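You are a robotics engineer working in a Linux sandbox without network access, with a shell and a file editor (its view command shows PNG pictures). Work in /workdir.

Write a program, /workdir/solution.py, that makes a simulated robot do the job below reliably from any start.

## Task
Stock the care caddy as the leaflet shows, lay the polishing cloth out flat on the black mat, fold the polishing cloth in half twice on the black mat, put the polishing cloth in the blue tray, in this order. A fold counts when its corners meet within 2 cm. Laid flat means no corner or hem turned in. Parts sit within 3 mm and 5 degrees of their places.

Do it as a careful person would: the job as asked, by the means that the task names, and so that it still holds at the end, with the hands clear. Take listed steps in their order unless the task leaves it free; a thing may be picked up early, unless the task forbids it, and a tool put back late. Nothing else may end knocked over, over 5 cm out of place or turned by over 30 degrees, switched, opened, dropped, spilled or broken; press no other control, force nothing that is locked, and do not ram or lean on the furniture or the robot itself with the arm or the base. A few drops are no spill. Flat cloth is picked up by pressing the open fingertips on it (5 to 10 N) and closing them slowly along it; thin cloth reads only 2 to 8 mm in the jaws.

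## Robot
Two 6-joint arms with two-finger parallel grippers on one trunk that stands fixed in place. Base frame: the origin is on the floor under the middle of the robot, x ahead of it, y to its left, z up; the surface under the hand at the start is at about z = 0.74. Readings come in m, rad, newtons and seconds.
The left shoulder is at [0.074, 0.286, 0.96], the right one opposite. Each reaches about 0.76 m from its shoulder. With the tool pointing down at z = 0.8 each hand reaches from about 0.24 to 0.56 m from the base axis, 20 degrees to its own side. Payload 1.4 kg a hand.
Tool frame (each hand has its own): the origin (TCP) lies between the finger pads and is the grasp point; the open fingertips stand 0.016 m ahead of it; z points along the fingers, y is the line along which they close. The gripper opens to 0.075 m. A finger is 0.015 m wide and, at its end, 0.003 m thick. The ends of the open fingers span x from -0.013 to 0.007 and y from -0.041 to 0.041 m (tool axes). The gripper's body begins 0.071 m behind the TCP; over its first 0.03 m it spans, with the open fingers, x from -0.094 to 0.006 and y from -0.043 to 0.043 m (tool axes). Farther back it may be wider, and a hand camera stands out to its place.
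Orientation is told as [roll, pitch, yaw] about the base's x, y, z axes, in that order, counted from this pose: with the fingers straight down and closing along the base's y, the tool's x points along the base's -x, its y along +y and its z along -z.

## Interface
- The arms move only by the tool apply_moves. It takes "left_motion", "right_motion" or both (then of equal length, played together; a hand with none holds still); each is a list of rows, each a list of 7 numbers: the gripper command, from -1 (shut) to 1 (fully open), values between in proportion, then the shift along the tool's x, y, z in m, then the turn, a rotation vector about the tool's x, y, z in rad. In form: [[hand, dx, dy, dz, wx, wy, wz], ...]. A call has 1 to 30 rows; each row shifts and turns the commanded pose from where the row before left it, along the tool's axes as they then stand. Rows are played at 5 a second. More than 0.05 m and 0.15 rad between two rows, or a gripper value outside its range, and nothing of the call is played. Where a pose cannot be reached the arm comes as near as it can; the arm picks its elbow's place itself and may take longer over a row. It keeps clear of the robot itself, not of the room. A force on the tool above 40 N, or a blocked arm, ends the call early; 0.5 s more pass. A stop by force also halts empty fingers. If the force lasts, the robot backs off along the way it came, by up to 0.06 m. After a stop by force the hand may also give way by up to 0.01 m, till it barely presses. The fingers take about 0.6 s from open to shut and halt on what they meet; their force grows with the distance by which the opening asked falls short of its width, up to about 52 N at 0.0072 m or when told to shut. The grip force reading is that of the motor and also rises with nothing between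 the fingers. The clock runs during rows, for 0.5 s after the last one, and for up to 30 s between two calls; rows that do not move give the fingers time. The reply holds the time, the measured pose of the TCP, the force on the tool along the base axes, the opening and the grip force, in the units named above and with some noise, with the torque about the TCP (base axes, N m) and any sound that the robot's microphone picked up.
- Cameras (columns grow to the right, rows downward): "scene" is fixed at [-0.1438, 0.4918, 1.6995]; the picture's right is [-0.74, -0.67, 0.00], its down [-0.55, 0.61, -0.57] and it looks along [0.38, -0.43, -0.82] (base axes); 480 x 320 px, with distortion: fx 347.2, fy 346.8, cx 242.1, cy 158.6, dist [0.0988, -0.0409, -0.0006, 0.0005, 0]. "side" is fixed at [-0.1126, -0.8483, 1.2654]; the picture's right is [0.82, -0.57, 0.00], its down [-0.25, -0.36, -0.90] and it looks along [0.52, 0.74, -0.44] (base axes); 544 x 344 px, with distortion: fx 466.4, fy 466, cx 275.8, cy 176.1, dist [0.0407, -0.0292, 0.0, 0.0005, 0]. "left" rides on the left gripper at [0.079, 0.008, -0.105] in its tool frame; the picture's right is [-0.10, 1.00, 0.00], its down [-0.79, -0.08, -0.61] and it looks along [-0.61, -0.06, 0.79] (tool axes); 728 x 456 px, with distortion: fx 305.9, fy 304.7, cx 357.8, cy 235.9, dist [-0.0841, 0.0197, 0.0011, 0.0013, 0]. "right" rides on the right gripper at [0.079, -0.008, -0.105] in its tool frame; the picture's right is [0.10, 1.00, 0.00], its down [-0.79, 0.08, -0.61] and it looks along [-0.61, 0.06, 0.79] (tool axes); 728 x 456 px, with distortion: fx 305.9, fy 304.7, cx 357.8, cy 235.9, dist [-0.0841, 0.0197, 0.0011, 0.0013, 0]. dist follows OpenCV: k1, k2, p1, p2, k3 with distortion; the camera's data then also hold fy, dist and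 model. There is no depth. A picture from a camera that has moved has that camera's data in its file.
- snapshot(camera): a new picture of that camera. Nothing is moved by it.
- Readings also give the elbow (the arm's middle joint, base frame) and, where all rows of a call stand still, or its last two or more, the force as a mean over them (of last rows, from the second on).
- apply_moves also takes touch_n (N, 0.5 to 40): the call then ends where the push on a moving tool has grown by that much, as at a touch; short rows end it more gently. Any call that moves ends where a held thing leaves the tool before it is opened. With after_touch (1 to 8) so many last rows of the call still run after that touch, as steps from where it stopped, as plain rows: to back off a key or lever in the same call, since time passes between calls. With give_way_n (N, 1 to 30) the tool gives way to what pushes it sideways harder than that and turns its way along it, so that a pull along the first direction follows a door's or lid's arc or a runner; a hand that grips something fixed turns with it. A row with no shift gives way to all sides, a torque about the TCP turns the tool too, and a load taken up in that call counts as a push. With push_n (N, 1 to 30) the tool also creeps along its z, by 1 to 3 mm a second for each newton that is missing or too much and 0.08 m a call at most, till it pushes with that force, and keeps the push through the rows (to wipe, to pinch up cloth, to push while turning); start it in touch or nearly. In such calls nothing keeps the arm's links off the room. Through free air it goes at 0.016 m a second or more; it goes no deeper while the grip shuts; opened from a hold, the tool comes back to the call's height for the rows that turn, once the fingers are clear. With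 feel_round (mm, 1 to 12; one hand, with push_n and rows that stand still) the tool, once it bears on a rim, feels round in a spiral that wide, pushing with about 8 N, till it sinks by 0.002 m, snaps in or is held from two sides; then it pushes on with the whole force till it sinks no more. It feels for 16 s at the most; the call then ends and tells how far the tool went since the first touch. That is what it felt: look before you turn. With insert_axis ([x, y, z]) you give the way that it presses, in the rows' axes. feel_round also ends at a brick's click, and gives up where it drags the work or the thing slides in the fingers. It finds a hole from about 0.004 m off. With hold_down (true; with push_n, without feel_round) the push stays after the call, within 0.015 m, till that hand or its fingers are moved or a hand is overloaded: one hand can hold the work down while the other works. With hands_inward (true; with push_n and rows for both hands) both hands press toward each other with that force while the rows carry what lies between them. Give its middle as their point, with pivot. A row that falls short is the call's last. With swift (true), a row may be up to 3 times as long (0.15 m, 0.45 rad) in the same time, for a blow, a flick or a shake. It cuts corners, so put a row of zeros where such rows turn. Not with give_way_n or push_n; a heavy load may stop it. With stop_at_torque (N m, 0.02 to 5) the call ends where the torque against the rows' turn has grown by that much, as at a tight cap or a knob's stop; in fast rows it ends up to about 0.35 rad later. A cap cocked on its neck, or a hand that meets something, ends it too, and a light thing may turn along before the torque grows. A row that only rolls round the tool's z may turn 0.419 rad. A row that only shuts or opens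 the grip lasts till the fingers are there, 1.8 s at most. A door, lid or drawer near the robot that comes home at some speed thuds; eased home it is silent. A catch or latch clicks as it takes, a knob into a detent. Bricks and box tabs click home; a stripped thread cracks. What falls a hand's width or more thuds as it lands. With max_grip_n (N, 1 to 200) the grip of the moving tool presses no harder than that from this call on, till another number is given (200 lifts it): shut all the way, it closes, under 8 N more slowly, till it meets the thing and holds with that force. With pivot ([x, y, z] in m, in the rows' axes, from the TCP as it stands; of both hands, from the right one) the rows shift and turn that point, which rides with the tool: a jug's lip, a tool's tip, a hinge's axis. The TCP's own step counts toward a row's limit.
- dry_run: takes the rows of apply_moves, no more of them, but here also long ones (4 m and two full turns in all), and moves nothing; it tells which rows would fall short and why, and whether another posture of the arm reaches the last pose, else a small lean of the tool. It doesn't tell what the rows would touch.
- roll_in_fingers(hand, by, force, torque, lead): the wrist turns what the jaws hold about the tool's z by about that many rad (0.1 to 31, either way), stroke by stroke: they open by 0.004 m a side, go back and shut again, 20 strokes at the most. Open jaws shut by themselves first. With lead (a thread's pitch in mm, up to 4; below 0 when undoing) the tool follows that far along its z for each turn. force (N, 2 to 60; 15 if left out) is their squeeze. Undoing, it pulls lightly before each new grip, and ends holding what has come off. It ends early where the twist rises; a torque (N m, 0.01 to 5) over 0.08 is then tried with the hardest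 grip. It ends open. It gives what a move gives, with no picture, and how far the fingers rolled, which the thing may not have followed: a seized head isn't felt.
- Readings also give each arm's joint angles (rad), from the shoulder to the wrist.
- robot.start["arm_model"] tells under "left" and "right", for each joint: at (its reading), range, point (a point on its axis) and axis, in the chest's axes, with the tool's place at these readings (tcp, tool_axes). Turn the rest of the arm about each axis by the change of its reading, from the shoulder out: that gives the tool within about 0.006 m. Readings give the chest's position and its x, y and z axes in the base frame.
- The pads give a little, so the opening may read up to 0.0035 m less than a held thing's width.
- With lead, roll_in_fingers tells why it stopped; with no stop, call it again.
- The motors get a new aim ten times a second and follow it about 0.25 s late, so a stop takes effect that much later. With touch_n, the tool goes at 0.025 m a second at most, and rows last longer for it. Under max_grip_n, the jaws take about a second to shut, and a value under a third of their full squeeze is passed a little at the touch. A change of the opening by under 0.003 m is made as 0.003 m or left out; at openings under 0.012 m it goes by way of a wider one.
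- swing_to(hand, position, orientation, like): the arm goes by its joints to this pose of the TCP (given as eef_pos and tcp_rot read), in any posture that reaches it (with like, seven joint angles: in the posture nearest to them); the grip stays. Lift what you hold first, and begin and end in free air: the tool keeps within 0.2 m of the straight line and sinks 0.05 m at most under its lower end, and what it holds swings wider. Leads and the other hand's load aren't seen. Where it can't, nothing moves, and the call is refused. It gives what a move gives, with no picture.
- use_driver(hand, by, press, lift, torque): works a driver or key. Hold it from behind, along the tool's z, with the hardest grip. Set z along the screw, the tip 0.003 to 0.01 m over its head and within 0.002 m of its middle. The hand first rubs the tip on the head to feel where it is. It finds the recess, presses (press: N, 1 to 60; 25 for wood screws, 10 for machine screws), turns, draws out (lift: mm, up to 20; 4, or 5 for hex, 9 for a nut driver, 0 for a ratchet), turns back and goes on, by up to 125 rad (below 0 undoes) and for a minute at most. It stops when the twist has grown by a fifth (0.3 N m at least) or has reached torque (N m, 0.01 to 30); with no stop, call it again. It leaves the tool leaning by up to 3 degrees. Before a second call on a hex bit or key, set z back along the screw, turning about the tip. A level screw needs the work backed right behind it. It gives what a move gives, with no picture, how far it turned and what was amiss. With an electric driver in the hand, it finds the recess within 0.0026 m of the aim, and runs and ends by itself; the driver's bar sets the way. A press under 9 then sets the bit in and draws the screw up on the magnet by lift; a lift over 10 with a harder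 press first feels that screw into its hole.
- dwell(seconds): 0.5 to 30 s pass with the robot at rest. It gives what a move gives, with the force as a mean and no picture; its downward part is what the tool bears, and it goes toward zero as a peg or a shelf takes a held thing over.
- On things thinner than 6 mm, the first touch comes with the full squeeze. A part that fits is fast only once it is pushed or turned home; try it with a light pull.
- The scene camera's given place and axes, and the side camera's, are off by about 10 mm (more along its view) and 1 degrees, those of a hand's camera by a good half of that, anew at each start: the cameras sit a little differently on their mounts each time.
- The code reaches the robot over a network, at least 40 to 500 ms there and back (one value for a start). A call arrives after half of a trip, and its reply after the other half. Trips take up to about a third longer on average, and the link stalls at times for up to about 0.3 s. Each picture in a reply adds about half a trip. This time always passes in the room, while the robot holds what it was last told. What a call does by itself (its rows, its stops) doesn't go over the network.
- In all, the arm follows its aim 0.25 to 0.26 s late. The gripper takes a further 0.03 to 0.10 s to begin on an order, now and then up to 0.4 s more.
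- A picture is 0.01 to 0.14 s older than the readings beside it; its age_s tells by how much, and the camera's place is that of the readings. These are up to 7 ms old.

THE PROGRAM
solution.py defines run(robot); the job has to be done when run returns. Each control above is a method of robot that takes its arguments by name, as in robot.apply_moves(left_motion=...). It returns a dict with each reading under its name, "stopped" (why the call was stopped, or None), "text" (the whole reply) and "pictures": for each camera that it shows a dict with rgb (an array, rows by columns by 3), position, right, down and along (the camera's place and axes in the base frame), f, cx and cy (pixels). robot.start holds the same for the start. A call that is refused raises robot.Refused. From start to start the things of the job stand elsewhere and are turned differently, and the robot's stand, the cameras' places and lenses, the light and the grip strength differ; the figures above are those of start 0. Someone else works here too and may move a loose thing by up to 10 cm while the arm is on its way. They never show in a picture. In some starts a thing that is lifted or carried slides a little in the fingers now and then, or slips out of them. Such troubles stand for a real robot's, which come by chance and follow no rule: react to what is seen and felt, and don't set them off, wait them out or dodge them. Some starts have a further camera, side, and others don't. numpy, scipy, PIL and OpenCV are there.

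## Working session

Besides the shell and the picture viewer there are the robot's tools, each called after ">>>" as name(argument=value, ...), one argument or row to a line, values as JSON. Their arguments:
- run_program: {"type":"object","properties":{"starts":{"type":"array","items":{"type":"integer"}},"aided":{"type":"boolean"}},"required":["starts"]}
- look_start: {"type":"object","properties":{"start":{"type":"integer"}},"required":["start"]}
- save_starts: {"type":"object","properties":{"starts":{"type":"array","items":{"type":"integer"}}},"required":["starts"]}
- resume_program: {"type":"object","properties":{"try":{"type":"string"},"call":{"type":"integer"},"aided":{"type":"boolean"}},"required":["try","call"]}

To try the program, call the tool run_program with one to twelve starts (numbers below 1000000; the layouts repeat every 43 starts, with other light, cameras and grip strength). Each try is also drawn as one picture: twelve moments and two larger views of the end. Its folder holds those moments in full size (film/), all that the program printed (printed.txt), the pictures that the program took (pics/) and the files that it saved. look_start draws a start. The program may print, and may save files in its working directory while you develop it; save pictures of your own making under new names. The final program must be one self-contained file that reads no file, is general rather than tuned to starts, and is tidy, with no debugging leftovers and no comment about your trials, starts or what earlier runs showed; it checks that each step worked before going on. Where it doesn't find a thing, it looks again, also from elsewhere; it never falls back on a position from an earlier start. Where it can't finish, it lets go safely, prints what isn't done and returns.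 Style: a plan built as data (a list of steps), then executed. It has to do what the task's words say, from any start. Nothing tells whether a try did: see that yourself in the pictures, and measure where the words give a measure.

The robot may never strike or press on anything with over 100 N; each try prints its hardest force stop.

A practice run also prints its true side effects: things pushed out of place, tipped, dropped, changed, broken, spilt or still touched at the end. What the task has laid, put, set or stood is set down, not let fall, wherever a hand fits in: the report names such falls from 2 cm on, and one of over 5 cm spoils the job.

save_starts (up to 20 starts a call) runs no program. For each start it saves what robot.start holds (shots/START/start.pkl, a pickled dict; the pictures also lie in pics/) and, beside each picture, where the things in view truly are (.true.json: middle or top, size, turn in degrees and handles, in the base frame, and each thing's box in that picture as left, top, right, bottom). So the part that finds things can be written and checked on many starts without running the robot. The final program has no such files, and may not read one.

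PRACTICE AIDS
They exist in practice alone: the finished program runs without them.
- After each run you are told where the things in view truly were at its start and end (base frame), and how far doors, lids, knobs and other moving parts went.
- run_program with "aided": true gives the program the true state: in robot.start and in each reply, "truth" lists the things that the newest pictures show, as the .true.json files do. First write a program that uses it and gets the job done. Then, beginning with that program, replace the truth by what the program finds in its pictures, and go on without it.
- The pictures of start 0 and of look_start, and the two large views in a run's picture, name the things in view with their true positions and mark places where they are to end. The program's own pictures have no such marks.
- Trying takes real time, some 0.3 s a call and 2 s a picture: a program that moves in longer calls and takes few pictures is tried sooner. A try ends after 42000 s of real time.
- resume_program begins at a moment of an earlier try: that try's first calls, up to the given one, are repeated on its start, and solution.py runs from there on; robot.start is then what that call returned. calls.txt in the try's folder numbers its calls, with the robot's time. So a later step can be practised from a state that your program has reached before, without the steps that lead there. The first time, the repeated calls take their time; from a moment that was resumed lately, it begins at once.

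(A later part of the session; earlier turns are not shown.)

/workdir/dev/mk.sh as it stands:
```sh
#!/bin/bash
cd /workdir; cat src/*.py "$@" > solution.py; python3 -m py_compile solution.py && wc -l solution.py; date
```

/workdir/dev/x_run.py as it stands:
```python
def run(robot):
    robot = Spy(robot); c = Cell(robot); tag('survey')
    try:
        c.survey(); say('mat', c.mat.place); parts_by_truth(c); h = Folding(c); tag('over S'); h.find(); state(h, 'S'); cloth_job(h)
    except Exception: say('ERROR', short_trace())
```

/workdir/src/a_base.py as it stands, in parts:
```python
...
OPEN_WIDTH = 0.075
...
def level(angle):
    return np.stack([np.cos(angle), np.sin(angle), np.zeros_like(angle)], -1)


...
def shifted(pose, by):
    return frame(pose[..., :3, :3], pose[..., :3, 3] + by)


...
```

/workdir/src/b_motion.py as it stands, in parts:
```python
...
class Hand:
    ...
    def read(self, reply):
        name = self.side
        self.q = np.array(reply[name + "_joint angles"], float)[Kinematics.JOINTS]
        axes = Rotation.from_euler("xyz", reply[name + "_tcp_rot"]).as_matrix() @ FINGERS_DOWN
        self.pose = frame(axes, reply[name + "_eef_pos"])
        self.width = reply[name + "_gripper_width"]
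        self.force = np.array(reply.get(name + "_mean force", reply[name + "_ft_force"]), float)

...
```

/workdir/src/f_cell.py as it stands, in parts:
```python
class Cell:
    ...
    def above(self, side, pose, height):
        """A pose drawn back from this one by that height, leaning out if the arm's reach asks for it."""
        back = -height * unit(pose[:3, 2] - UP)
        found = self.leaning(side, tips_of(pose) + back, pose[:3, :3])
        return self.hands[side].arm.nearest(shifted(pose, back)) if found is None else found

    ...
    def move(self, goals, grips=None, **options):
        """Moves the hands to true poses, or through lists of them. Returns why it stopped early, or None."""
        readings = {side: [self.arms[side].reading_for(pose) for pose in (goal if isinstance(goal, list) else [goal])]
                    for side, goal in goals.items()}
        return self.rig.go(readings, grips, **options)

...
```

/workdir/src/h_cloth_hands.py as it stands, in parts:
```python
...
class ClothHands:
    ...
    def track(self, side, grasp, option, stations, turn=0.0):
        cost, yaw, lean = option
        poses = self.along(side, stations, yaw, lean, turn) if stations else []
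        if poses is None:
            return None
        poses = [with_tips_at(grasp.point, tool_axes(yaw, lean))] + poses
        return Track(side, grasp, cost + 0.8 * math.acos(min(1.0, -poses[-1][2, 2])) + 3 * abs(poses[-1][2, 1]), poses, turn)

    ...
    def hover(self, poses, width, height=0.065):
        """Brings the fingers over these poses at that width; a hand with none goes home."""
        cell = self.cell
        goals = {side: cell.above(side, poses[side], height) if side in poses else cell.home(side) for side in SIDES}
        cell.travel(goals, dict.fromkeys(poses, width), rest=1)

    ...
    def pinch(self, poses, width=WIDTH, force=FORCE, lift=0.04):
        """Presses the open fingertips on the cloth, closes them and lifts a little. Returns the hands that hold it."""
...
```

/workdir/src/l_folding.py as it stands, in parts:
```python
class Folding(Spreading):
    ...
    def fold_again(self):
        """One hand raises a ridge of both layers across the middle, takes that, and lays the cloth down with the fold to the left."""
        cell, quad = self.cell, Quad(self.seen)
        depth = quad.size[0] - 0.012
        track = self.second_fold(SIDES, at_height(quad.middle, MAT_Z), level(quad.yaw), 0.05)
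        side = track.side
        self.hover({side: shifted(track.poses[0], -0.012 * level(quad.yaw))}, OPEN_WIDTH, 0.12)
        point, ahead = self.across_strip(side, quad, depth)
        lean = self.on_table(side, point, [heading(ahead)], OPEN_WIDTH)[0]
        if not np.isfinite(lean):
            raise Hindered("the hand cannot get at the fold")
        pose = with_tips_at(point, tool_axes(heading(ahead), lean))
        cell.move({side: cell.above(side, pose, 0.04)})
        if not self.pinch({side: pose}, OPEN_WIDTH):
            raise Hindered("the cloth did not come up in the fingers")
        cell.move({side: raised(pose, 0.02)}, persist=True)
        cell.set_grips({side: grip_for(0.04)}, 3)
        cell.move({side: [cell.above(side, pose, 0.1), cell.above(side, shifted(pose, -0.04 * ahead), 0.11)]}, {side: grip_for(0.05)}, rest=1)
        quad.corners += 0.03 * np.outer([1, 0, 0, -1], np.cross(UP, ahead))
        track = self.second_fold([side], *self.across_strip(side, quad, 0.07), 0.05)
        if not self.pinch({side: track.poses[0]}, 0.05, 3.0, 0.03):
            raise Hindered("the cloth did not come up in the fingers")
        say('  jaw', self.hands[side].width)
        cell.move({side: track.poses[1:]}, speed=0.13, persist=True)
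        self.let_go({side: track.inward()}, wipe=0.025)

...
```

```bash
cd /workdir && python3 - <<'E'
s=open('src/l_folding.py').read()
s=s.replace("self.hover({side: shifted(track.poses[0], -0.012 * level(quad.yaw))}, OPEN_WIDTH, 0.12)",
"lookout = shifted(track.poses[0], -0.045 * level(quad.yaw))\n        self.hover({side: lookout}, OPEN_WIDTH, 0.12)")
s=s.replace("cell.above(side, shifted(pose, -0.04 * ahead), 0.11)]","cell.above(side, lookout, 0.12)]")
s=s.replace("""        if not self.pinch({side: track.poses[0]}, 0.05, 3.0, 0.03):""","""        cell.move({side: cell.above(side, track.poses[0], 0.06)})
        if not self.pinch({side: track.poses[0]}, 0.05, 3.0, 0.03):""")
open('src/l_folding.py','w').write(s)
E
dev/mk.sh dev/hooks.py dev/x_c.py dev/x_smoke.py; for s in 0 2 23 13 31; do echo "== $s"; ./py dev/fake.py $s 4000 | grep -v " ok \|flat True"; done; cat src/i_part_sight.py
```

```text
2584 solution.py
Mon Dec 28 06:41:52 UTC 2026
== 0
[0 t0 r1] [0.353 0.03  0.744] [0.276, 0.393, 0.75]
[10 t11.2 r2]   act drape 0.06 ['2']
[28 t38.0 r3]   team [(np.float64(0.1), -87), (np.float64(0.11), -267)]
[268 t305.2 r10]   jaw 0.003

== 2
[0 t0 r1] [0.353 0.13  0.744] [0.284, 0.485, 0.75]
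[10 t11.4 r2]   act drape 0.06 ['-']
[28 t40.4 r4]   team [(np.float64(0.13), -87), (np.float64(0.09), -267)]
[267 t302.6 r10]   jaw 0.003

== 23
[0 t0 r1] [ 0.353 -0.12   0.744] [0.31, 0.215, 0.75]
[10 t11.0 r2]   act drape 0.06 ['-']
[28 t38.0 r3]   team [(np.float64(0.08), -87), (np.float64(0.14), -267)]
[267 t301.2 r10]   jaw 0.003

== 13
[0 t0 r1] [ 0.503 -0.02   0.744] [0.437, 0.3, 0.75]
[8 t7.8 r2]   act drape 0.06 ['1']
[26 t37.8 r3]   team [(np.float64(0.11), -87), (np.float64(0.12), -267)]
[265 t301.4 r11]   jaw 0.003

== 31
[0 t0 r1] [0.503 0.08  0.744] [0.447, 0.4, 0.75]
[8 t8.0 r2]   act drape 0.06 ['-']
[25 t36.8 r3] flat False
[26 t36.8 r3]   team [(np.float64(0.13), -88), (np.float64(0.11), -268)]
[265 t297.4 r11]   jaw 0.003



class Part:
    """One of the caddy's parts, round about its axis; heights count from its foot.

    walls are (from, to, radius); rings are lines round it as (height, radius, whether it gets paler upward);
    patches are (height, radius, tints, their spread), the first being the top face."""

    BLUR = 0.011  # the share by which blurred edges make it seem farther off than it is
    TURNING = np.array([0.3, 0.06, 0.08])  # how much more its tints vary when it lies on its side

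    def __init__(self, name, top, walls, rings, grip, patches):
        self.name, self.walls, self.rings = name, walls, rings
        self.height, self.top_radius = top
        self.radius = max(radius for _, _, radius in walls)
        self.grip_height, self.grip_width = grip
        self.free_width = 2 * self.radius + 0.011
        self.patch_heights, self.patch_radii, self.tints, self.spreads = map(np.array, zip(*patches))
        self.profile = np.array(sorted([(z, radius) for *ends, radius in walls for z in ends] + [ring[:2] for ring in rings] + [top]))

    def post(self, pose):
        return Post(pose, self.radius, self.height)

    def corners(self):
        return np.vstack([z * UP + radius * circle(12) for z, radius in [(0.0, self.radius), *self.profile]])

    def shows(self, points, eye, margin):
        """Which of these points it does not hide from the eye itself."""
        ways = (eye - points) / np.linalg.norm(eye - points, axis=1, keepdims=True)
        on_ray = points + np.multiply.outer([0.003, 0.007, 0.012, 0.02, 0.03, 0.045, 0.07], ways)
        radii = np.interp(on_ray[..., 2], *self.profile.T, left=-1, right=-1)
        return np.all(np.hypot(on_ray[..., 0], on_ray[..., 1]) > radii + margin, axis=0)

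    def outline(self, eye):
        """The top's rim, the rings and the flanks, as far as the eye sees them."""
        facing, far = heading(eye), math.hypot(eye[0], eye[1])
        ring = circle(36)
        pieces = [(self.height * UP + self.top_radius * ring, np.cross(ring, UP), ring, 0.0)]
        pieces += [(z * UP + radius * ring, np.cross(ring, UP), np.tile(UP, (36, 1)), 0.0005) for z, radius, _ in self.rings]
        for low, high, radius in self.walls:
            if far > 1.4 * radius:
                sides = level(facing + np.array([-1, 1]) * math.acos(radius / far))
                pieces += [(z * UP + radius * sides, np.tile(UP, (2, 1)), sides, -0.001) for z in np.arange(low + 0.001, high, 0.003)]
        points, tangents, outward = [np.vstack(column) for column in list(zip(*pieces))[:3]]
        shown = self.shows(points, eye, np.concatenate([np.full(len(piece[0]), piece[3]) for piece in pieces]))
        return points[shown], tangents[shown], outward[shown]

    def edges(self, view, points, pixels, normals, reach):
        rise = np.gradient(profiles(view.cached(root_colours), pixels, normals, reach), axis=1)
        rise = ndimage.gaussian_filter1d(rise, 0.8 if reach > 4 else 0.3, axis=1) / 0.22
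        paler = sum(way * (points[:, 2:] == z) for z, _, way in self.rings)
        return np.where(paler == 0, np.linalg.norm(rise, axis=2), 1.5 * paler * rise[..., 2])

    def oddness(self, view, poses, count=9):
        """How far the colours of its top and near side are off what they should be at each pose, in spreads squared."""
        eye = np.einsum("nji,nj->ni", poses[:, :3, :3], view.pose[:3, 3] - poses[:, :3, 3])
        arc = level(heading(eye)[:, None] + 1.8 * (np.arange(count) - count // 2) / count)
        spots = [z * UP + radius * (arc if i else 0 * arc + circle(count))
                 for i, (z, radius) in enumerate(zip(self.patch_heights, self.patch_radii))]
        pixels = view.project(apply(poses, np.concatenate(spots, axis=1)))
        free = sample((~view.hidden).astype(np.float32), pixels).reshape(len(poses), -1, count).mean(axis=2) > 0.6
        facing = np.tile(np.hypot(eye[:, :1], eye[:, 1:2]) - self.radius > 0.12 * np.abs(eye[:, 2:]), len(spots))
        facing[:, 0] = eye[:, 2] - self.height > 0.35 * np.linalg.norm(eye, axis=1)
        colours = np.median(sample(view.cached(tints), pixels).reshape(len(poses), -1, count, 3), axis=2)
        turned = (1 - poses[:, 2:3, 2:3].clip(0, 1)) * self.TURNING
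        odd = np.minimum(np.sum(((colours - self.tints) / (self.spreads + turned)) ** 2, axis=2), 24)
        return np.mean(np.where(facing, np.where(free, odd, [24] + [8] * (len(spots) - 1)), 5), axis=1)

    def contrast(self, view, poses):
        """How well its flanks stand out from what is beside them at each pose, from 0 to 1."""
        eye = np.einsum("nji,nj->ni", poses[:, :3, :3], view.pose[:3, 3] - poses[:, :3, 3])
        sides = level(heading(eye)[:, None] + [-math.pi / 2, math.pi / 2])
        heights = np.linspace(0.1, 0.9, 5) * self.height
        inner, outer = [sample(view.cached(root_colours), view.project(apply(poses, np.concatenate(
            [z * UP + (np.interp(z, *self.profile.T) + by) * sides for z in heights], axis=1)))) for by in (-0.005, 0.005)]
        return np.minimum(np.linalg.norm(inner - outer, axis=2) / 2.5, 1).mean(axis=1)

    def match(self, view, pose, reaches, spread, hidden=False, starts=None):
        """Its pose as fitted to the picture from this guess, and the share of its outline that fits."""
        middle = frame(np.eye(3), self.height / 2 * UP)
        local = inverse(view.pose) @ pose @ middle
        found = match_outline(view, self, lambda six: local @ nudge(six) @ inverse(middle), reaches, spread, hidden, starts)
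        return (pose @ middle @ nudge(found[0]) @ inverse(middle), found[2]) if found else (pose, 0.0)

    def tumbled(self, view, centre, half):
        """The best score and pose with which the picture shows it near this point, however it may lie."""
        middles = level_grid([*centre[:2], 0], (half, half), 0.005, 0.765).reshape(-1, 3)
        middles = middles[sample((~view.hidden).astype(np.float32), view.project(middles)[None])[0] > 0.5]
        tries = []
        for tilt in np.radians([0, 30, 60, 85, 110] if len(middles) else []):
            for axes in rot(tilt * circle(max(1, round(20 * math.sin(tilt))))):
                poses = frame(axes, middles - self.height / 2 * axes[:, 2])
                poses = poses[np.argsort(self.oddness(view, poses, 1))[:300]]
                costs = self.oddness(view, poses) - 12 * self.contrast(view, poses)
                tries += [(costs[i], poses[i]) for i in np.argsort(costs)[:2]]
        found = sorted((self.settle(view, pose) for _, pose in sorted(tries, key=lambda t: t[0])[:60]), key=lambda f: -f[0])
        return max(found + [self.settle(view, pose) for _, pose in found[:8]], key=lambda f: f[0], default=(0.0, None))

    def settle(self, view, pose):
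        """The score and pose that a rough guess at how it lies comes to."""
        pose, share = self.match(view, pose, (9, 6, 4, 3, 2), [0.008] * 3 + [0.25, 0.25, 0.001])
        resting = abs(apply(pose, self.corners())[:, 2].min() - TABLE_Z - 0.012) < 0.025
        return resting * (share - self.oddness(view, pose[None])[0] / 25), pose

    def candidates(self, view, centre, half, count):
        """Feet of the likeliest places at which the picture shows a disc like its top."""
        step = 0.0015
        grid = level_grid([*centre[:2], 0], half, step, TABLE_Z + self.height)
        pixels = view.project(grid)
        down, across = np.gradient(sample(view.cached(root_colours), pixels), axis=(0, 1))
        rise = down + 1j * across
        free = ndimage.binary_erosion(sample((~view.hidden).astype(np.float32), pixels) > 0.99)
        lines = free * np.sum(rise ** 2, axis=2) / (np.sum(np.abs(rise) ** 2, axis=2) + 0.1)
        offsets = np.add.outer(np.arange(-22, 23), 1j * np.arange(-22, 23))
        ring = np.exp(-(np.abs(offsets) - self.top_radius / step) ** 2 / 1.5)
        score = signal.fftconvolve(lines, ring / ring.sum() * np.exp(-2j * np.angle(offsets)), "same").real
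        best = (score == ndimage.maximum_filter(score, 9)) & (score > 0.2)
        return [at_height(point, TABLE_Z) for point in grid[best][np.argsort(-score[best])[:count]]]


def root_colours(rgb):
    return np.sqrt(cv2.GaussianBlur(rgb.astype(np.float32), (0, 0), 0.7))


def tints(rgb):
    """Brightness, redness and yellowness, each counted from that of the green table."""
    logs = log_colours(rgb)
    image = np.dstack([logs.mean(axis=2), logs[..., 0] - logs[..., 1], yellowness(rgb)])
    table = (greenness(rgb) > 0.07) & (greenness(rgb) < 0.3) & (logs[..., 1] > logs[..., 0])
    return image - np.median(image[table] if table.sum() > 500 else image.reshape(-1, 3), axis=0)


POT = dict(top=(0.0468, 0.0149), walls=[(0.0057, 0.0263, 0.0149), (0.035, 0.046, 0.015)],
           rings=[(0.0003, 0.0146, 0), (0.0057, 0.0149, 1), (0.0263, 0.0149, -1)], grip=(0.042, 0.030))
PARTS = [
    Part("floor oil bottle", top=(0.0998, 0.0108), walls=[(0.003, 0.046, 0.0188), (0.048, 0.068, 0.0193), (0.086, 0.099, 0.0108)],
         rings=[(0.0003, 0.019, 0), (0.0475, 0.0193, 1), (0.0682, 0.0193, -1), (0.0858, 0.0108, 0)], grip=(0.060, 0.038),
         patches=[(0.100, 0.005, (-0.5, 0.14, -0.03), (0.45, 0.04, 0.08)), (0.025, 0.019, (-0.8, -0.24, 0.15), (0.35, 0.07, 0.08)),
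                  (0.080, 0.015, (-0.3, -0.2, 0.13), (0.3, 0.12, 0.08))]),
    Part("beeswax jar", top=(0.0398, 0.0269), walls=[(0.0042, 0.0248, 0.0264), (0.029, 0.039, 0.027)],
         rings=[(0.0042, 0.0264, 1), (0.0248, 0.0264, -1)], grip=(0.036, 0.054),
         patches=[(0.040, 0.013, (0.3, 0.19, 0.75), (0.3, 0.1, 0.45)), (0.015, 0.027, (-0.16, 0.18, 0.18), (0.4, 0.04, 0.14)),
                  (0.034, 0.027, (-0.37, 0.33, 1.1), (0.35, 0.07, 0.35))]),
    Part("felt buffer", top=(0.0475, 0.0133), walls=[(0.002, 0.016, 0.022), (0.030, 0.044, 0.0151)],
         rings=[(0.0003, 0.0217, 0), (0.0085, 0.0218, -1), (0.0169, 0.0217, 0), (0.024, 0.0121, 0)], grip=(0.044, 0.030),
         patches=[(0.048, 0.007, (0.3, 0.32, 0.36), (0.2, 0.08, 0.1)), (0.012, 0.022, (-0.38, 0.35, 0.4), (0.35, 0.05, 0.08)),
                  (0.036, 0.015, (-0.25, 0.41, 0.52), (0.35, 0.04, 0.07))]),
    Part("light stain pot", **POT,
         patches=[(0.047, 0.007, (0.54, 0.13, 0.05), (0.2, 0.05, 0.11)), (0.015, 0.015, (-0.13, 0.17, 0.13), (0.35, 0.04, 0.07)),
                  (0.038, 0.015, (0.05, 0.21, 0.26), (0.3, 0.04, 0.09))]),
    Part("dark stain pot", **POT,
         patches=[(0.047, 0.007, (-0.3, 0.36, 0.2), (0.35, 0.13, 0.14)), (0.015, 0.015, (-0.17, 0.16, 0.13), (0.4, 0.04, 0.07)),
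                  (0.038, 0.015, (-1.0, 0.33, 0.29), (0.3, 0.12, 0.11))])]
```

```bash
cd /workdir && cat src/j_stocking.py
```

```text
class Carry:
    """A way to move a part: the hand's poses at both ends and between, the part's width there and the opening for it."""

    def __init__(self, cost, grip, end, width, opening):
        self.cost, self.grip, self.end, self.width, self.opening = cost, grip, end, width, opening
        self.stations = None


class Stocking:
    """Finding the parts and standing each in its hole, with the right hand."""

    SIDE = "right"
    STANCES = [(0.17, 0.24, 0.0), (0.13, 0.24, -0.7), (0.13, 0.24, 0.7), (0.03, 0.22, 0.0), (0.24, 0.3, -0.3)]
    DIP = 0.003  # how far a slanted part's near edge lies below the middle of its foot
    # The way of a part's foot into its hole, as (outward, upward, slant) from the middle of the rim.
    ENTRY = (0.006, 0.009, 1)
    DIVE = [(0.004, 0.0, 1), (-0.003, -0.005, 1), (-0.001, -0.009, 0), (0.0, -HOLE_DEPTH - 0.003, 0)]
    TRIES = [(0, 0), (0, 0), (0.002, 0.0015), (0.002, -0.0015), (-0.003, 0)]  # outward and sideways of where the hole is seen

    def __init__(self, cell):
        self.cell, self.hand, self.things = cell, cell.hands[self.SIDE], cell.room.things
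        self.loose, self.poses = list(PARTS), {}
        self.way = self.held = None

    def note(self, part, pose):
        self.poses[part] = pose
        self.things[part.name] = part.post(pose)

    def forget(self, part):
        self.poses.pop(part, None)
        self.things.pop(part.name, None)

    def note_caddy(self, caddy):
        self.cell.caddy = caddy
        self.things["caddy"] = Block(*caddy.box())
        for part in set(PARTS) - set(self.loose):
            self.note(part, self.seat_of(part))

    def seat_of(self, part):
        return standing(self.cell.caddy.hole(part.name) - HOLE_DEPTH * UP)

    def stands(self, part):
        pose = self.poses[part]
        return pose[2, 2] > 0.99 and pose[2, 3] < MAT_Z + 0.003 and self.things["caddy"].distance(pose[:3, 3]) > 0.005

    def masked(self, view):
        """Pixels that the parts cover."""
        return np.any([view.hidden] + [view.covered_by(part.post(pose).corners(), 3) for part, pose in self.poses.items()], axis=0)

    def spot(self, view):
        """Notes where the picture shows loose parts standing on the table, and returns those."""
        found = []
        for part in self.loose:
            for foot in part.candidates(view, self.cell.mat.place + [-0.02, -0.28, 0], (0.28, 0.42), 18):
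                pose = standing(at_height(foot, self.cell.ground(foot)))
                if self.things["caddy"].distance(foot + 0.01 * UP) > 0.005 and part.oddness(view, pose[None])[0] < 11:
                    seen, share = part.match(view, pose, (4, 3), [0.01, 0.01, 0.003] + [0.001] * 3)
                    found.append((min(share, 0.75) - part.oddness(view, seen[None])[0] / 14, part, at_height(seen[:3, 3], pose[2, 3])))
        taken = {}
        for score, part, foot in sorted(found, key=lambda f: -f[0]):
            if score > 0.25 and part not in taken and all(apart(foot, at) > 0.028 for at in taken.values()):
                taken[part] = foot
                self.note(part, standing(foot))
        return set(taken)

    def spot_tumbled(self, part, views, centre, half, least):
        """Notes how the pictures show a part lying; true if they do."""
        found = []
        for view in views:
            own = view.hidden
            view.hidden = np.any([own] + [view.covered_by(thing.corners()) for name, thing in self.things.items()
                                          if name == "leaflet" or name in HOLES and name != part.name], axis=0)
            found.append(part.tumbled(view, centre, half))
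            view.hidden = own
        score, pose = max(found, key=lambda f: f[0])
        say('  tumbled', part.name, [round(f[0], 2) for f in found], pose is not None and (apply(pose, part.height / 2 * UP), pose[:3, 2]), TR(part.name))
        if score > least:
            self.note(part, frame(rot(math.acos(pose[2, 2]) * unit(np.cross(UP, pose[:3, 2]))) @ rot(heading(pose[:3, 2]) * UP), pose[:3, 3]))
        return score > least

    def search(self, part):
        """Looks for the loose parts, from one place after another till it has seen them all; true if it saw this one."""
        cell, seen, views = self.cell, set(), []
        for stance in self.STANCES:
            view = cell.look_at(self.SIDE, cell.caddy.place, *stance)
            if not seen:
                score, caddy = locate(view, Caddy, cell.caddy.place, 0.13, 30, self.masked(view))
                if score > 0.3 and apart(caddy.place, cell.caddy.place) > 0.012:
                    cell.caddy = caddy
                if not self.poses:
                    cell.learn([view], [cell.mat, cell.caddy])
                self.note_caddy(cell.caddy)
            seen |= self.spot(view)
            views.append(view)
            if len(seen) == len(self.loose):
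                return True
        for beside in (0.2, -0.2, None):
            seen |= {other for other in self.loose
                     if other not in seen and self.spot_tumbled(other, views, cell.caddy.place - [0.06, 0, 0], 0.36, 0.52)}
            if part in seen or beside is None:
                return part in seen
            views = [cell.look_at(self.SIDE, cell.caddy.place + [0, beside, 0], back, 0.22, 3 * beside) for back in (0.15, 0.0)]
            seen |= self.spot(views[0]) | self.spot(views[1])

    @staticmethod
    def holding(part, pose, yaw, lean):
        """The hand's pose when it holds the part at this pose."""
        return pose @ frame(tool_axes(yaw, lean), part.grip_height * UP)

    def slant(self, part, outward):
        """The turn that leans a part's top toward the robot."""
        return math.asin(self.DIP / part.radius) * np.cross(outward, UP)

    def tightness(self, part, poses, lean, width, skip=()):
        """Yaws at which the hand can come down on a part that stands at these poses, with a cost for each."""
        foot = poses[0][:3, 3]
        radial = self.cell.radial(self.SIDE, foot)
        yaws = radial + np.radians(np.arange(-105, 106, 15))
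        grips = np.array([raised(self.holding(part, pose, yaws, lean), rise) for pose in poses for rise in (0.0, 0.025, 0.06)])
        room = self.cell.room_at(self.SIDE, grips, width, (part.name, *skip)).min(axis=0)
        eyes = (grips[2] @ self.cell.arms[self.SIDE].mount())[:, :3, 3]
        blind = eyes[:, 0] + (foot[0] - part.radius - eyes[:, 0]) * (eyes[:, 2] - TRUNK_Z) / (eyes[:, 2] - foot[2]) < TRUNK_X + 0.008
        return [(120 * max(0.016 - r, 0) + 0.15 * abs(yaw - radial) + 2 * b, yaw) for r, yaw, b in zip(room, yaws, blind) if r > 0.001]

    def ways_to_hole(self, part):
        """All ways to carry a standing part into its hole."""
        pose, seat, opening = self.poses[part], self.seat_of(part), min(OPEN_WIDTH, part.grip_width + 0.024)
        entry = seat @ frame(rot(self.slant(part, level(self.cell.radial(self.SIDE, seat[:3, 3])))), HOLE_DEPTH * UP)
        ways = []
        for lean in np.radians([0, 8, 16, 24, 32]):
            placings = [(cost, yaw, self.holding(part, seat, yaw, lean))
                        for cost, yaw in self.tightness(part, [seat, entry], lean, part.free_width, ["caddy"])]
            for picking, first in self.tightness(part, [pose], lean, opening):
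                grip = self.holding(part, pose, first, lean)
                ways += [Carry(picking + 1.5 * placing + abs(lean - 0.15) + 0.1 * abs(last - first), grip, end, part.grip_width, opening)
                         for placing, last, end in placings]
        return ways

    def tumbled_grips(self, part):
        """The likeliest grips on a tumbled part, across it or end to end, as (cost, pose in its axes, width, opening)."""
        cell, side, pose = self.cell, self.SIDE, self.poses[part]
        yaws, leans, backs = map(np.ravel, np.meshgrid(np.radians(np.arange(0, 360, 30)), np.radians(np.arange(-180, 180, 6)), (0.002, 0.008)))
        hands = frame(tool_axes(yaws, leans), np.zeros(3)) @ standing(-np.outer(backs, UP))
        kinds = [(0.5 * np.abs(leans), standing((part.grip_height - 0.004) * UP), part.grip_width),
                 (2 + 99 * np.abs(np.sin(yaws)), frame(rot([math.pi / 2, 0, 0]), part.height / 2 * UP), part.height)]
        kinds += [(2 + 0.5 * np.abs(leans), standing((low + high) / 2 * UP), 2 * radius)
                  for low, high, radius in part.walls if 2 * radius < part.grip_width - 0.01]
        found = []
        for cost, centre, width in kinds:
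            for spare in [spare for spare in (0.021, 0.008) if width + spare <= OPEN_WIDTH + 1e-6]:
                poses = pose @ centre @ hands
                middles, radii = cell.balls(side, poses, width + spare)
                room = np.min([cell.room_at(side, raised(poses, rise), width + spare, [part.name]) for rise in (0.0, 0.025, 0.06)], axis=0)
                free = (np.min(middles[..., 2] - radii, axis=1) > cell.ground(pose[:3, 3]) + 0.001) & (poses[:, 2, 2] < -0.6)
                costs = cost + 100 * np.maximum(0.014 - room, 0) + 20 * backs + 2 * np.abs(poses[:, 2, 1]) - 90 * spare
                found += [(costs[i], centre @ hands[i], width, width + spare) for i in np.flatnonzero(free & (room > -0.002) & (costs < 9))]
        return sorted(found, key=lambda f: f[0])[:40]

    def ways_to_mat(self, part):
        """Ways to stand a part on the mat, or else to lay it there the way it is best taken."""
        cell, side, pose, ways = self.cell, self.SIDE, self.poses[part], []
        for picking, grip, width, opening in self.tumbled_grips(part):
            for spot in cell.mat.place + [[0.04, -0.11, 0], [-0.04, -0.11, 0], [-0.11, -0.11, 0]]:
                inward = cell.radial(side, spot) + math.pi
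                turns = [(4 * abs(tilt), rot(yaw * UP) @ rot(tilt * grip[:3, 1])) for yaw in np.radians(np.arange(0, 360, 15))
                         for tilt in (0.0, 0.1, -0.1, 0.2, -0.2) if abs(grip[2, 1]) < 0.5]
                turns += [(4 + 0.2 * abs(aside) + 20 * abs(spot[0] - 0.39), rot((inward + aside - heading(pose[:3, 2])) * UP) @ pose[:3, :3])
                          for aside in (0.0, 0.8, -0.8, 1.6, -1.6)]
                axes = np.array([turn for _, turn in turns])
                lowest = (part.corners() @ axes[:, 2].T).min(axis=0)
                ends = frame(axes, at_height(spot, MAT_Z - 0.002) - np.outer(lowest, UP)) @ grip
                room = np.min([cell.room_at(side, raised(ends, rise), opening, [part.name]) for rise in (0.0, 0.06)], axis=0)
                ways += [Carry(picking + cost + 60 * max(0.014 - r, 0) + 0.2 * gap(pose @ grip, end)[1] + 5 * max(0.3 - spot[0], 0),
                               pose @ grip, end, width, opening) for (cost, _), r, end in zip(turns, room, ends) if r > 0.003]
        return ways

    def route(self, part, way):
        """Poses that carry the part from above its grip to above its end, as low as the way is clear; or None."""
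        points = apply(inverse(way.grip) @ self.poses[part], part.corners())
        aside = np.cross(UP, unit((way.end - way.grip)[:3, 3] * [1, 1, 0]))
        for height, detour in sorted(((h, d) for h in (0.782, 0.812, 0.835, 0.865) for d in (0, 0.05, -0.05, 0.1, -0.1)),
                                     key=lambda choice: choice[0] + 0.2 * abs(choice[1])):
            stations = [raised(pose, max(0.0, height - apply(pose, points)[:, 2].min()))
                        for pose in (way.grip, shifted(blend(way.grip, way.end, 0.5), detour * aside), way.end)]
            fine = np.vstack([blend(a, b, np.linspace(0, 1, 10)) for a, b in zip(stations, stations[1:])])
            room = self.cell.room_at(self.SIDE, fine, way.width, [part.name])
            clear = self.cell.room.distance(apply(fine, points), [part.name]).min(axis=1)
            if all(space.min() > max(0.0, min(0.012, space[0] - 0.001, space[-1] - 0.001)) for space in (room, clear)):
                return stations
        return None

    def choose(self, part, ways, spent):
        """The cheapest of these ways that the robot can go, or None; grips like those already spent cost more."""
        refused = []
        for way in sorted(ways, key=lambda way: way.cost + sum(gap(way.grip, pose)[1] < 0.2 for pose in spent))[:300]:
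            way.stations = not any(np.array_equal(way.grip, pose) for pose in refused) and self.route(part, way)
            if way.stations and not self.cell.can({self.SIDE: [raised(way.grip, 0.06), shifted(way.grip, [-0.004, 0, -0.002])]}, way.opening):
                refused.append(way.grip)
            elif way.stations and self.cell.can({self.SIDE: way.stations + [way.end]}, way.width):
                return way
        return None

    def plan(self, part, spent):
        """A way into the hole; or to the mat, for a better grip, where there is none or it keeps failing."""
        kinds = [self.ways_to_hole, self.ways_to_mat] if self.stands(part) else [self.ways_to_mat]
        for slack, kind in itertools.product((0.0, 0.012, 0.025), kinds[::-1] if len(spent) % 3 == 2 else kinds):
            self.cell.room.slack = slack
            way = self.choose(part, kind(part), spent)
            self.cell.room.slack = 0.0
            if way:
                return way
        raise Trouble(f"there is no clear way to carry the {part.name}")

    def holds(self):
        return abs(self.hand.width - self.way.width + 0.001) < 0.007 and self.hand.grip < -0.9

    def grip(self):
        """Comes down on a part from just above and takes hold of it."""
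        cell, side = self.cell, self.SIDE
        cell.move({side: raised(self.way.grip, 0.035)}, speed=0.1)
        cell.rig.trim([side], 0.002)
        if cell.move({side: self.way.grip}, speed=0.08, rest=1):
            return False
        cell.rig.trim([side])
        cell.set_grips({side: grip_for(self.way.width + 0.004)}, 2)
        cell.set_grips({side: -1.0}, 2)
        return self.holds()

    def fetch(self, part, spent):
        """Plans a way for the part and takes hold of it; false if it is no longer where it was."""
        cell, side = self.cell, self.SIDE
        for _ in range(4):
            known, stood = dict(self.poses), self.stands(part)
            way = self.way = self.plan(part, spent)
            try:
                cell.travel({side: raised(way.grip, 0.06)}, {side: way.opening}, rest=1)
            except Hindered:
                break
            view = cell.look(side)
            if part not in self.spot(view) and not self.spot_tumbled(part, [view], way.grip[:3, 3], 0.06, 0.5 if stood else 0.35):
                break
            gripped = apply(inverse(known[part]), way.grip[:3, 3]) * UP
            moves = {other: apply(pose, gripped) - apply(known.get(other, np.eye(4)), gripped) for other, pose in self.poses.items()}
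            if np.linalg.norm(list(moves.values()), axis=1).max() < 0.015 and known[part][:3, 2] @ self.poses[part][:3, 2] > 0.97:
                way.grip, way.stations[0] = shifted(way.grip, moves[part]), shifted(way.stations[0], moves[part])
                if not self.grip():
                    self.let_go(way.opening)
                    break
                self.held = inverse(cell.pose(side)) @ self.poses[part]
                self.held[1, 3] -= apply(self.held, gripped)[1]
                self.forget(part)
                return True
        spent.append(way.grip)
        return False

    def see_held(self, part, view):
        """Puts right how the part lies in the hand."""
        eye, found = view.mount[:3, 3], []
        for starts in (guesses((0, 0.008, 0.001), (2, 0.006, 0.002)), guesses((0, 0.006, 0.0015), (2, 0.004, 0.002), (4, 0.35, 0.05)),
                       guesses((0, 0.018, 0.002), (2, 0.018, 0.002), (4, 0.2, 0.1))):
            seen = match_outline(view, part, lambda six: inverse(view.mount) @ nudge(six) @ self.held, (5, 3, 2),
                                 [0.01, 0.003, 0.01, 0.05, 0.3, 0.001], starts=starts)
            found += [(seen[2], shifted(nudge(seen[0]) @ self.held, part.BLUR * eye))] if seen else []
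            if seen and seen[2] > 0.62:
                break
        share, held = max(found, key=lambda f: f[0], default=(0.0, None))
        say('  held', round(share, 2), len(found), held is not None and np.degrees(held[:2, 2]))
        if share > 0.4:
            self.held = held

    def see_caddy(self, view, hidden):
        """How the hand truly stands to the caddy, as a shift in its own axes; None if the caddy is not there."""
        caddy = self.cell.caddy
        seen = sight(view, caddy, caddy.place, (6, 4, 3), [0.008] * 3 + [0.01] * 3, hidden, guesses((0, 0.016, 0.002), (1, 0.016, 0.002)))
        return nudge(seen[0]) if seen and seen[2] > 0.6 else None

    def measure(self, part):
        """That shift, from a new picture of the held part over the caddy; None if either is gone."""
        view = self.cell.look(self.SIDE)
        self.see_held(part, view)
        fix = self.see_caddy(view, self.masked(view) | view.covered_by(apply(view.tool @ self.held, part.corners()), 4))
        return fix if self.holds() else None

    def outward(self):
        """The level direction in which the arm's three pitch joints move the hand."""
        return level(self.hand.arm.solve(self.cell.pose(self.SIDE))[0] * self.hand.arm.axes[0, 2])

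    def foot_off(self, part, fix):
        """How far the held part's foot is outward of, beside and above the middle of its hole's rim."""
        off, outward = (self.cell.pose(self.SIDE) @ fix @ self.held)[:3, 3] - self.cell.caddy.hole(part.name), self.outward()
        return np.array([off @ outward, off @ np.cross(UP, outward), off[2]])

    def setting(self, foot, turn=(0, 0, 0), fix=np.eye(4)):
        """The hand's pose in which the held part has its foot at this point, and stands upright but for that turn."""
        axes = (self.cell.pose(self.SIDE) @ fix @ self.held)[:3, :3]
        upright = rot(math.acos(min(axes[2, 2], 1)) * unit(np.cross(axes[:, 2], UP))) @ axes
        return frame(rot(turn) @ upright, foot) @ inverse(self.held) @ inverse(fix)

    def entering(self, part, fix, out, up, slant):
        foot = self.cell.caddy.hole(part.name) + out * self.outward() + up * UP
        return self.setting(foot, slant * self.slant(part, self.outward()), fix)

    def line_up(self, part, fix):
        """Swings the arm about its first joint till the part is neither left nor right of its hole."""
        lever = apart(self.cell.caddy.hole(part.name), self.hand.arm.base) * self.hand.arm.axes[0, 2]
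        for _ in range(5):
            aside = self.foot_off(part, fix)[1]
            say('    aside', self.foot_off(part, fix) * 1000)
            if abs(aside) < 0.0006:
                return
            self.cell.bend(self.SIDE, [[-0.8 * aside / lever, 0, 0, 0, 0, 0]])

    def dive(self, part, fix):
        """Slides the part in aslant, near edge first, and stands it up on its way down, unless the rim stops it."""
        arm = self.hand.arm
        for station in self.DIVE:
            for _ in range(2):
                reading = self.cell.arms[self.SIDE].reading_for(self.entering(part, fix, *station))
                self.cell.bend(self.SIDE, [(arm.solve(reading) - arm.solve(self.hand.pose)) * [0, 1, 1, 1, 0, 0]], speed=0.03)
                say('    at', station, self.foot_off(part, fix) * 1000, self.hand.force)
                short = self.foot_off(part, fix)[2] - max(station[1], -HOLE_DEPTH)
                if short < 0.003 or self.hand.force[2] > 5:
                    break
            if short > 0.0055 or not self.holds():
                return

    def seat(self, part):
        """Lowers the held part into its hole; true once a picture shows it on the hole's floor."""
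        cell, side, first = self.cell, self.SIDE, self.held
        fix = self.measure(part)
        for out, aside in self.TRIES:
            if fix is None or first[:3, 2] @ self.held[:3, 2] < math.cos(0.3):
                return False
            cell.move({side: self.entering(part, fix, *self.ENTRY)}, speed=0.05, rest=1)
            fix = self.measure(part)
            if fix is None:
                return False
            fix = shifted(fix, -cell.pose(side)[:3, :3].T @ (out * self.outward() + aside * np.cross(UP, self.outward())))
            self.line_up(part, fix)
            self.dive(part, fix)
            tag('seated'); fix = self.measure(part); tag('seat')
            say('  down', fix is not None and self.foot_off(part, fix) * 1000)
            if fix is not None and self.foot_off(part, fix)[2] < 0.005 - HOLE_DEPTH:
                if self.foot_off(part, fix)[2] > 0.002 - HOLE_DEPTH:
                    cell.shift({side: -0.004 * UP}, speed=0.03)
                return True
            cell.shift({side: 0.015 * UP}, speed=0.05)
        return False

    def let_go(self, width):
        cell, side = self.cell, self.SIDE
        if self.hand.force[2] > 4:
            cell.shift({side: min(self.hand.force[2] - 2, 10) / 1500 * UP})
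        cell.set_grips({side: max(self.hand.grip, grip_for(width))}, 3)
        pose = cell.pose(side)
        cell.move({side: shifted(pose, -0.06 * unit(pose[:3, 2] - UP))}, speed=0.1, persist=True)

    def put_back(self):
        """Carries the held part back to where it stood."""
        cell, side, spot = self.cell, self.SIDE, self.way.grip[:3, 3]
        cell.move({side: [raised(cell.pose(side), 0.02)] + self.way.stations[::-1]}, speed=0.1, persist=True)
        if self.holds():
            cell.move({side: self.setting(at_height(spot, cell.ground(spot) - 0.003))}, speed=0.06, rest=1)

    def set_down(self, part):
        """Lowers the held part on to the mat."""
        cell, side, end = self.cell, self.SIDE, self.way.end
        self.see_held(part, cell.look(side))
        lowest = apply(end @ self.held, part.corners())[:, 2].min()
        cell.move({side: raised(end, MAT_Z - 0.003 - lowest)}, speed=0.05, rest=1)

    def seated(self, part, view):
        """Whether the picture shows the part upright in its hole."""
        seat = self.seat_of(part)
        fix = self.see_caddy(view, self.masked(view) | view.covered_by(part.post(seat).corners(), 3))
        if fix is not None:
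            view.pose = view.tool @ fix @ view.mount
        pose, share = part.match(view, seat, (4, 3), [0.003, 0.003, 0.004, 0.03, 0.03, 0.001],
                                 starts=guesses((0, 0.003, 0.0015), (1, 0.003, 0.0015)))
        off, odd = apply(pose, part.height * UP) - apply(seat, part.height * UP), part.oddness(view, pose[None])[0]
        say('  seated?', off * 1000, np.degrees(pose[:2, 2]), round(share, 2), 'odd', round(odd, 1))
        return share - odd / 25 > 0.25 and np.linalg.norm(off) < 0.006 and pose[2, 2] > math.cos(0.09)

    def attempt(self, part, spent):
        """Finds the part, takes it and carries it one way; true if it is then seen in its hole."""
        cell, side = self.cell, self.SIDE
        tag('search')
        if not self.search(part):
            raise Trouble(f"the {part.name} was not found")
        tag('fetch'); got = self.fetch(part, spent); way = self.way
        say('  fetch', part.name, got, str([np.round([*tips_of(p), math.degrees(heading(-p[:3, 0])), -math.degrees(math.asin(p[2, 0]))], 3).tolist() for p in (way.grip, way.end)]).replace(' ', ''), self.hand.width)
        if not got:
            return False
        tag('seat')
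        carried = not cell.move({side: way.stations}, speed=0.1) and self.holds()
        if cell.ground(way.end[:3, 3]) == MAT_Z:
            if carried:
                self.set_down(part)
            self.let_go(way.opening); say('RIGHTED', carried)
            return False
        done = carried and self.seat(part)
        if not done and self.holds():
            spent += [way.grip, way.grip]; say('PUT BACK')
            self.put_back()
        self.let_go(part.free_width if done else way.opening)
        tag('check' if done else 'lost')
        ok = self.seated(part, cell.look(side)) or done and self.seated(part, cell.look_at(side, cell.caddy.place, 0.08, 0.15)); t = TR(part.name); say('  RESULT', part.name, done, ok, ((np.array(t['centre']) - TR('care caddy')['centre'])[:2] - HOLES[part.name][:2]) * 1000, t['foot_top_z'], t['tilt'])
        return ok

    def stock(self, part):
        spent = []
        self.cell.travel({"left": self.cell.home("left")})
        for _ in range(8):
            with contextlib.suppress(Hindered):
                if self.attempt(part, spent):
                    self.loose.remove(part)
                    return self.note(part, self.seat_of(part))
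        raise Trouble(f"the {part.name} could not be put in its hole")
```

```bash
cd /workdir && dev/mk.sh dev/hooks.py dev/x_c.py dev/x_run.py && ./py dev/fake.py 8 600
```

```text
2561 solution.py
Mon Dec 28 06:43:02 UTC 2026
.73
[192 t218.2 r20]   act hang 0.68 ['1', '0', 0.24]
[220 t254.8 r21] STATE S6 open 0.18 area 0.0611 
[221 t254.8 r23]   act hang 0.88 ['2', '3', 0.24]
[249 t288.6 r24] STATE S7 open 0.18 area 0.0611 
[250 t288.6 r25]   act hang 0.79 ['2', '3', 0.24]
[278 t322.4 r25] STATE S8 open 0.18 area 0.0611 
[279 t322.4 r26]   act hang 0.73 ['1', '0', 0.24]
[307 t359.0 r27] STATE S9 open 0.18 area 0.0611 
[308 t359.0 r28]   act hang 0.61 ['2', '3', 0.24]
[336 t392.8 r29] STATE S10 open 0.18 area 0.0611 
[337 t392.8 r30]   act hang 0.79 ['1', '0', 0.24]
[365 t429.4 r31] STATE S11 open 0.18 area 0.0611 
```

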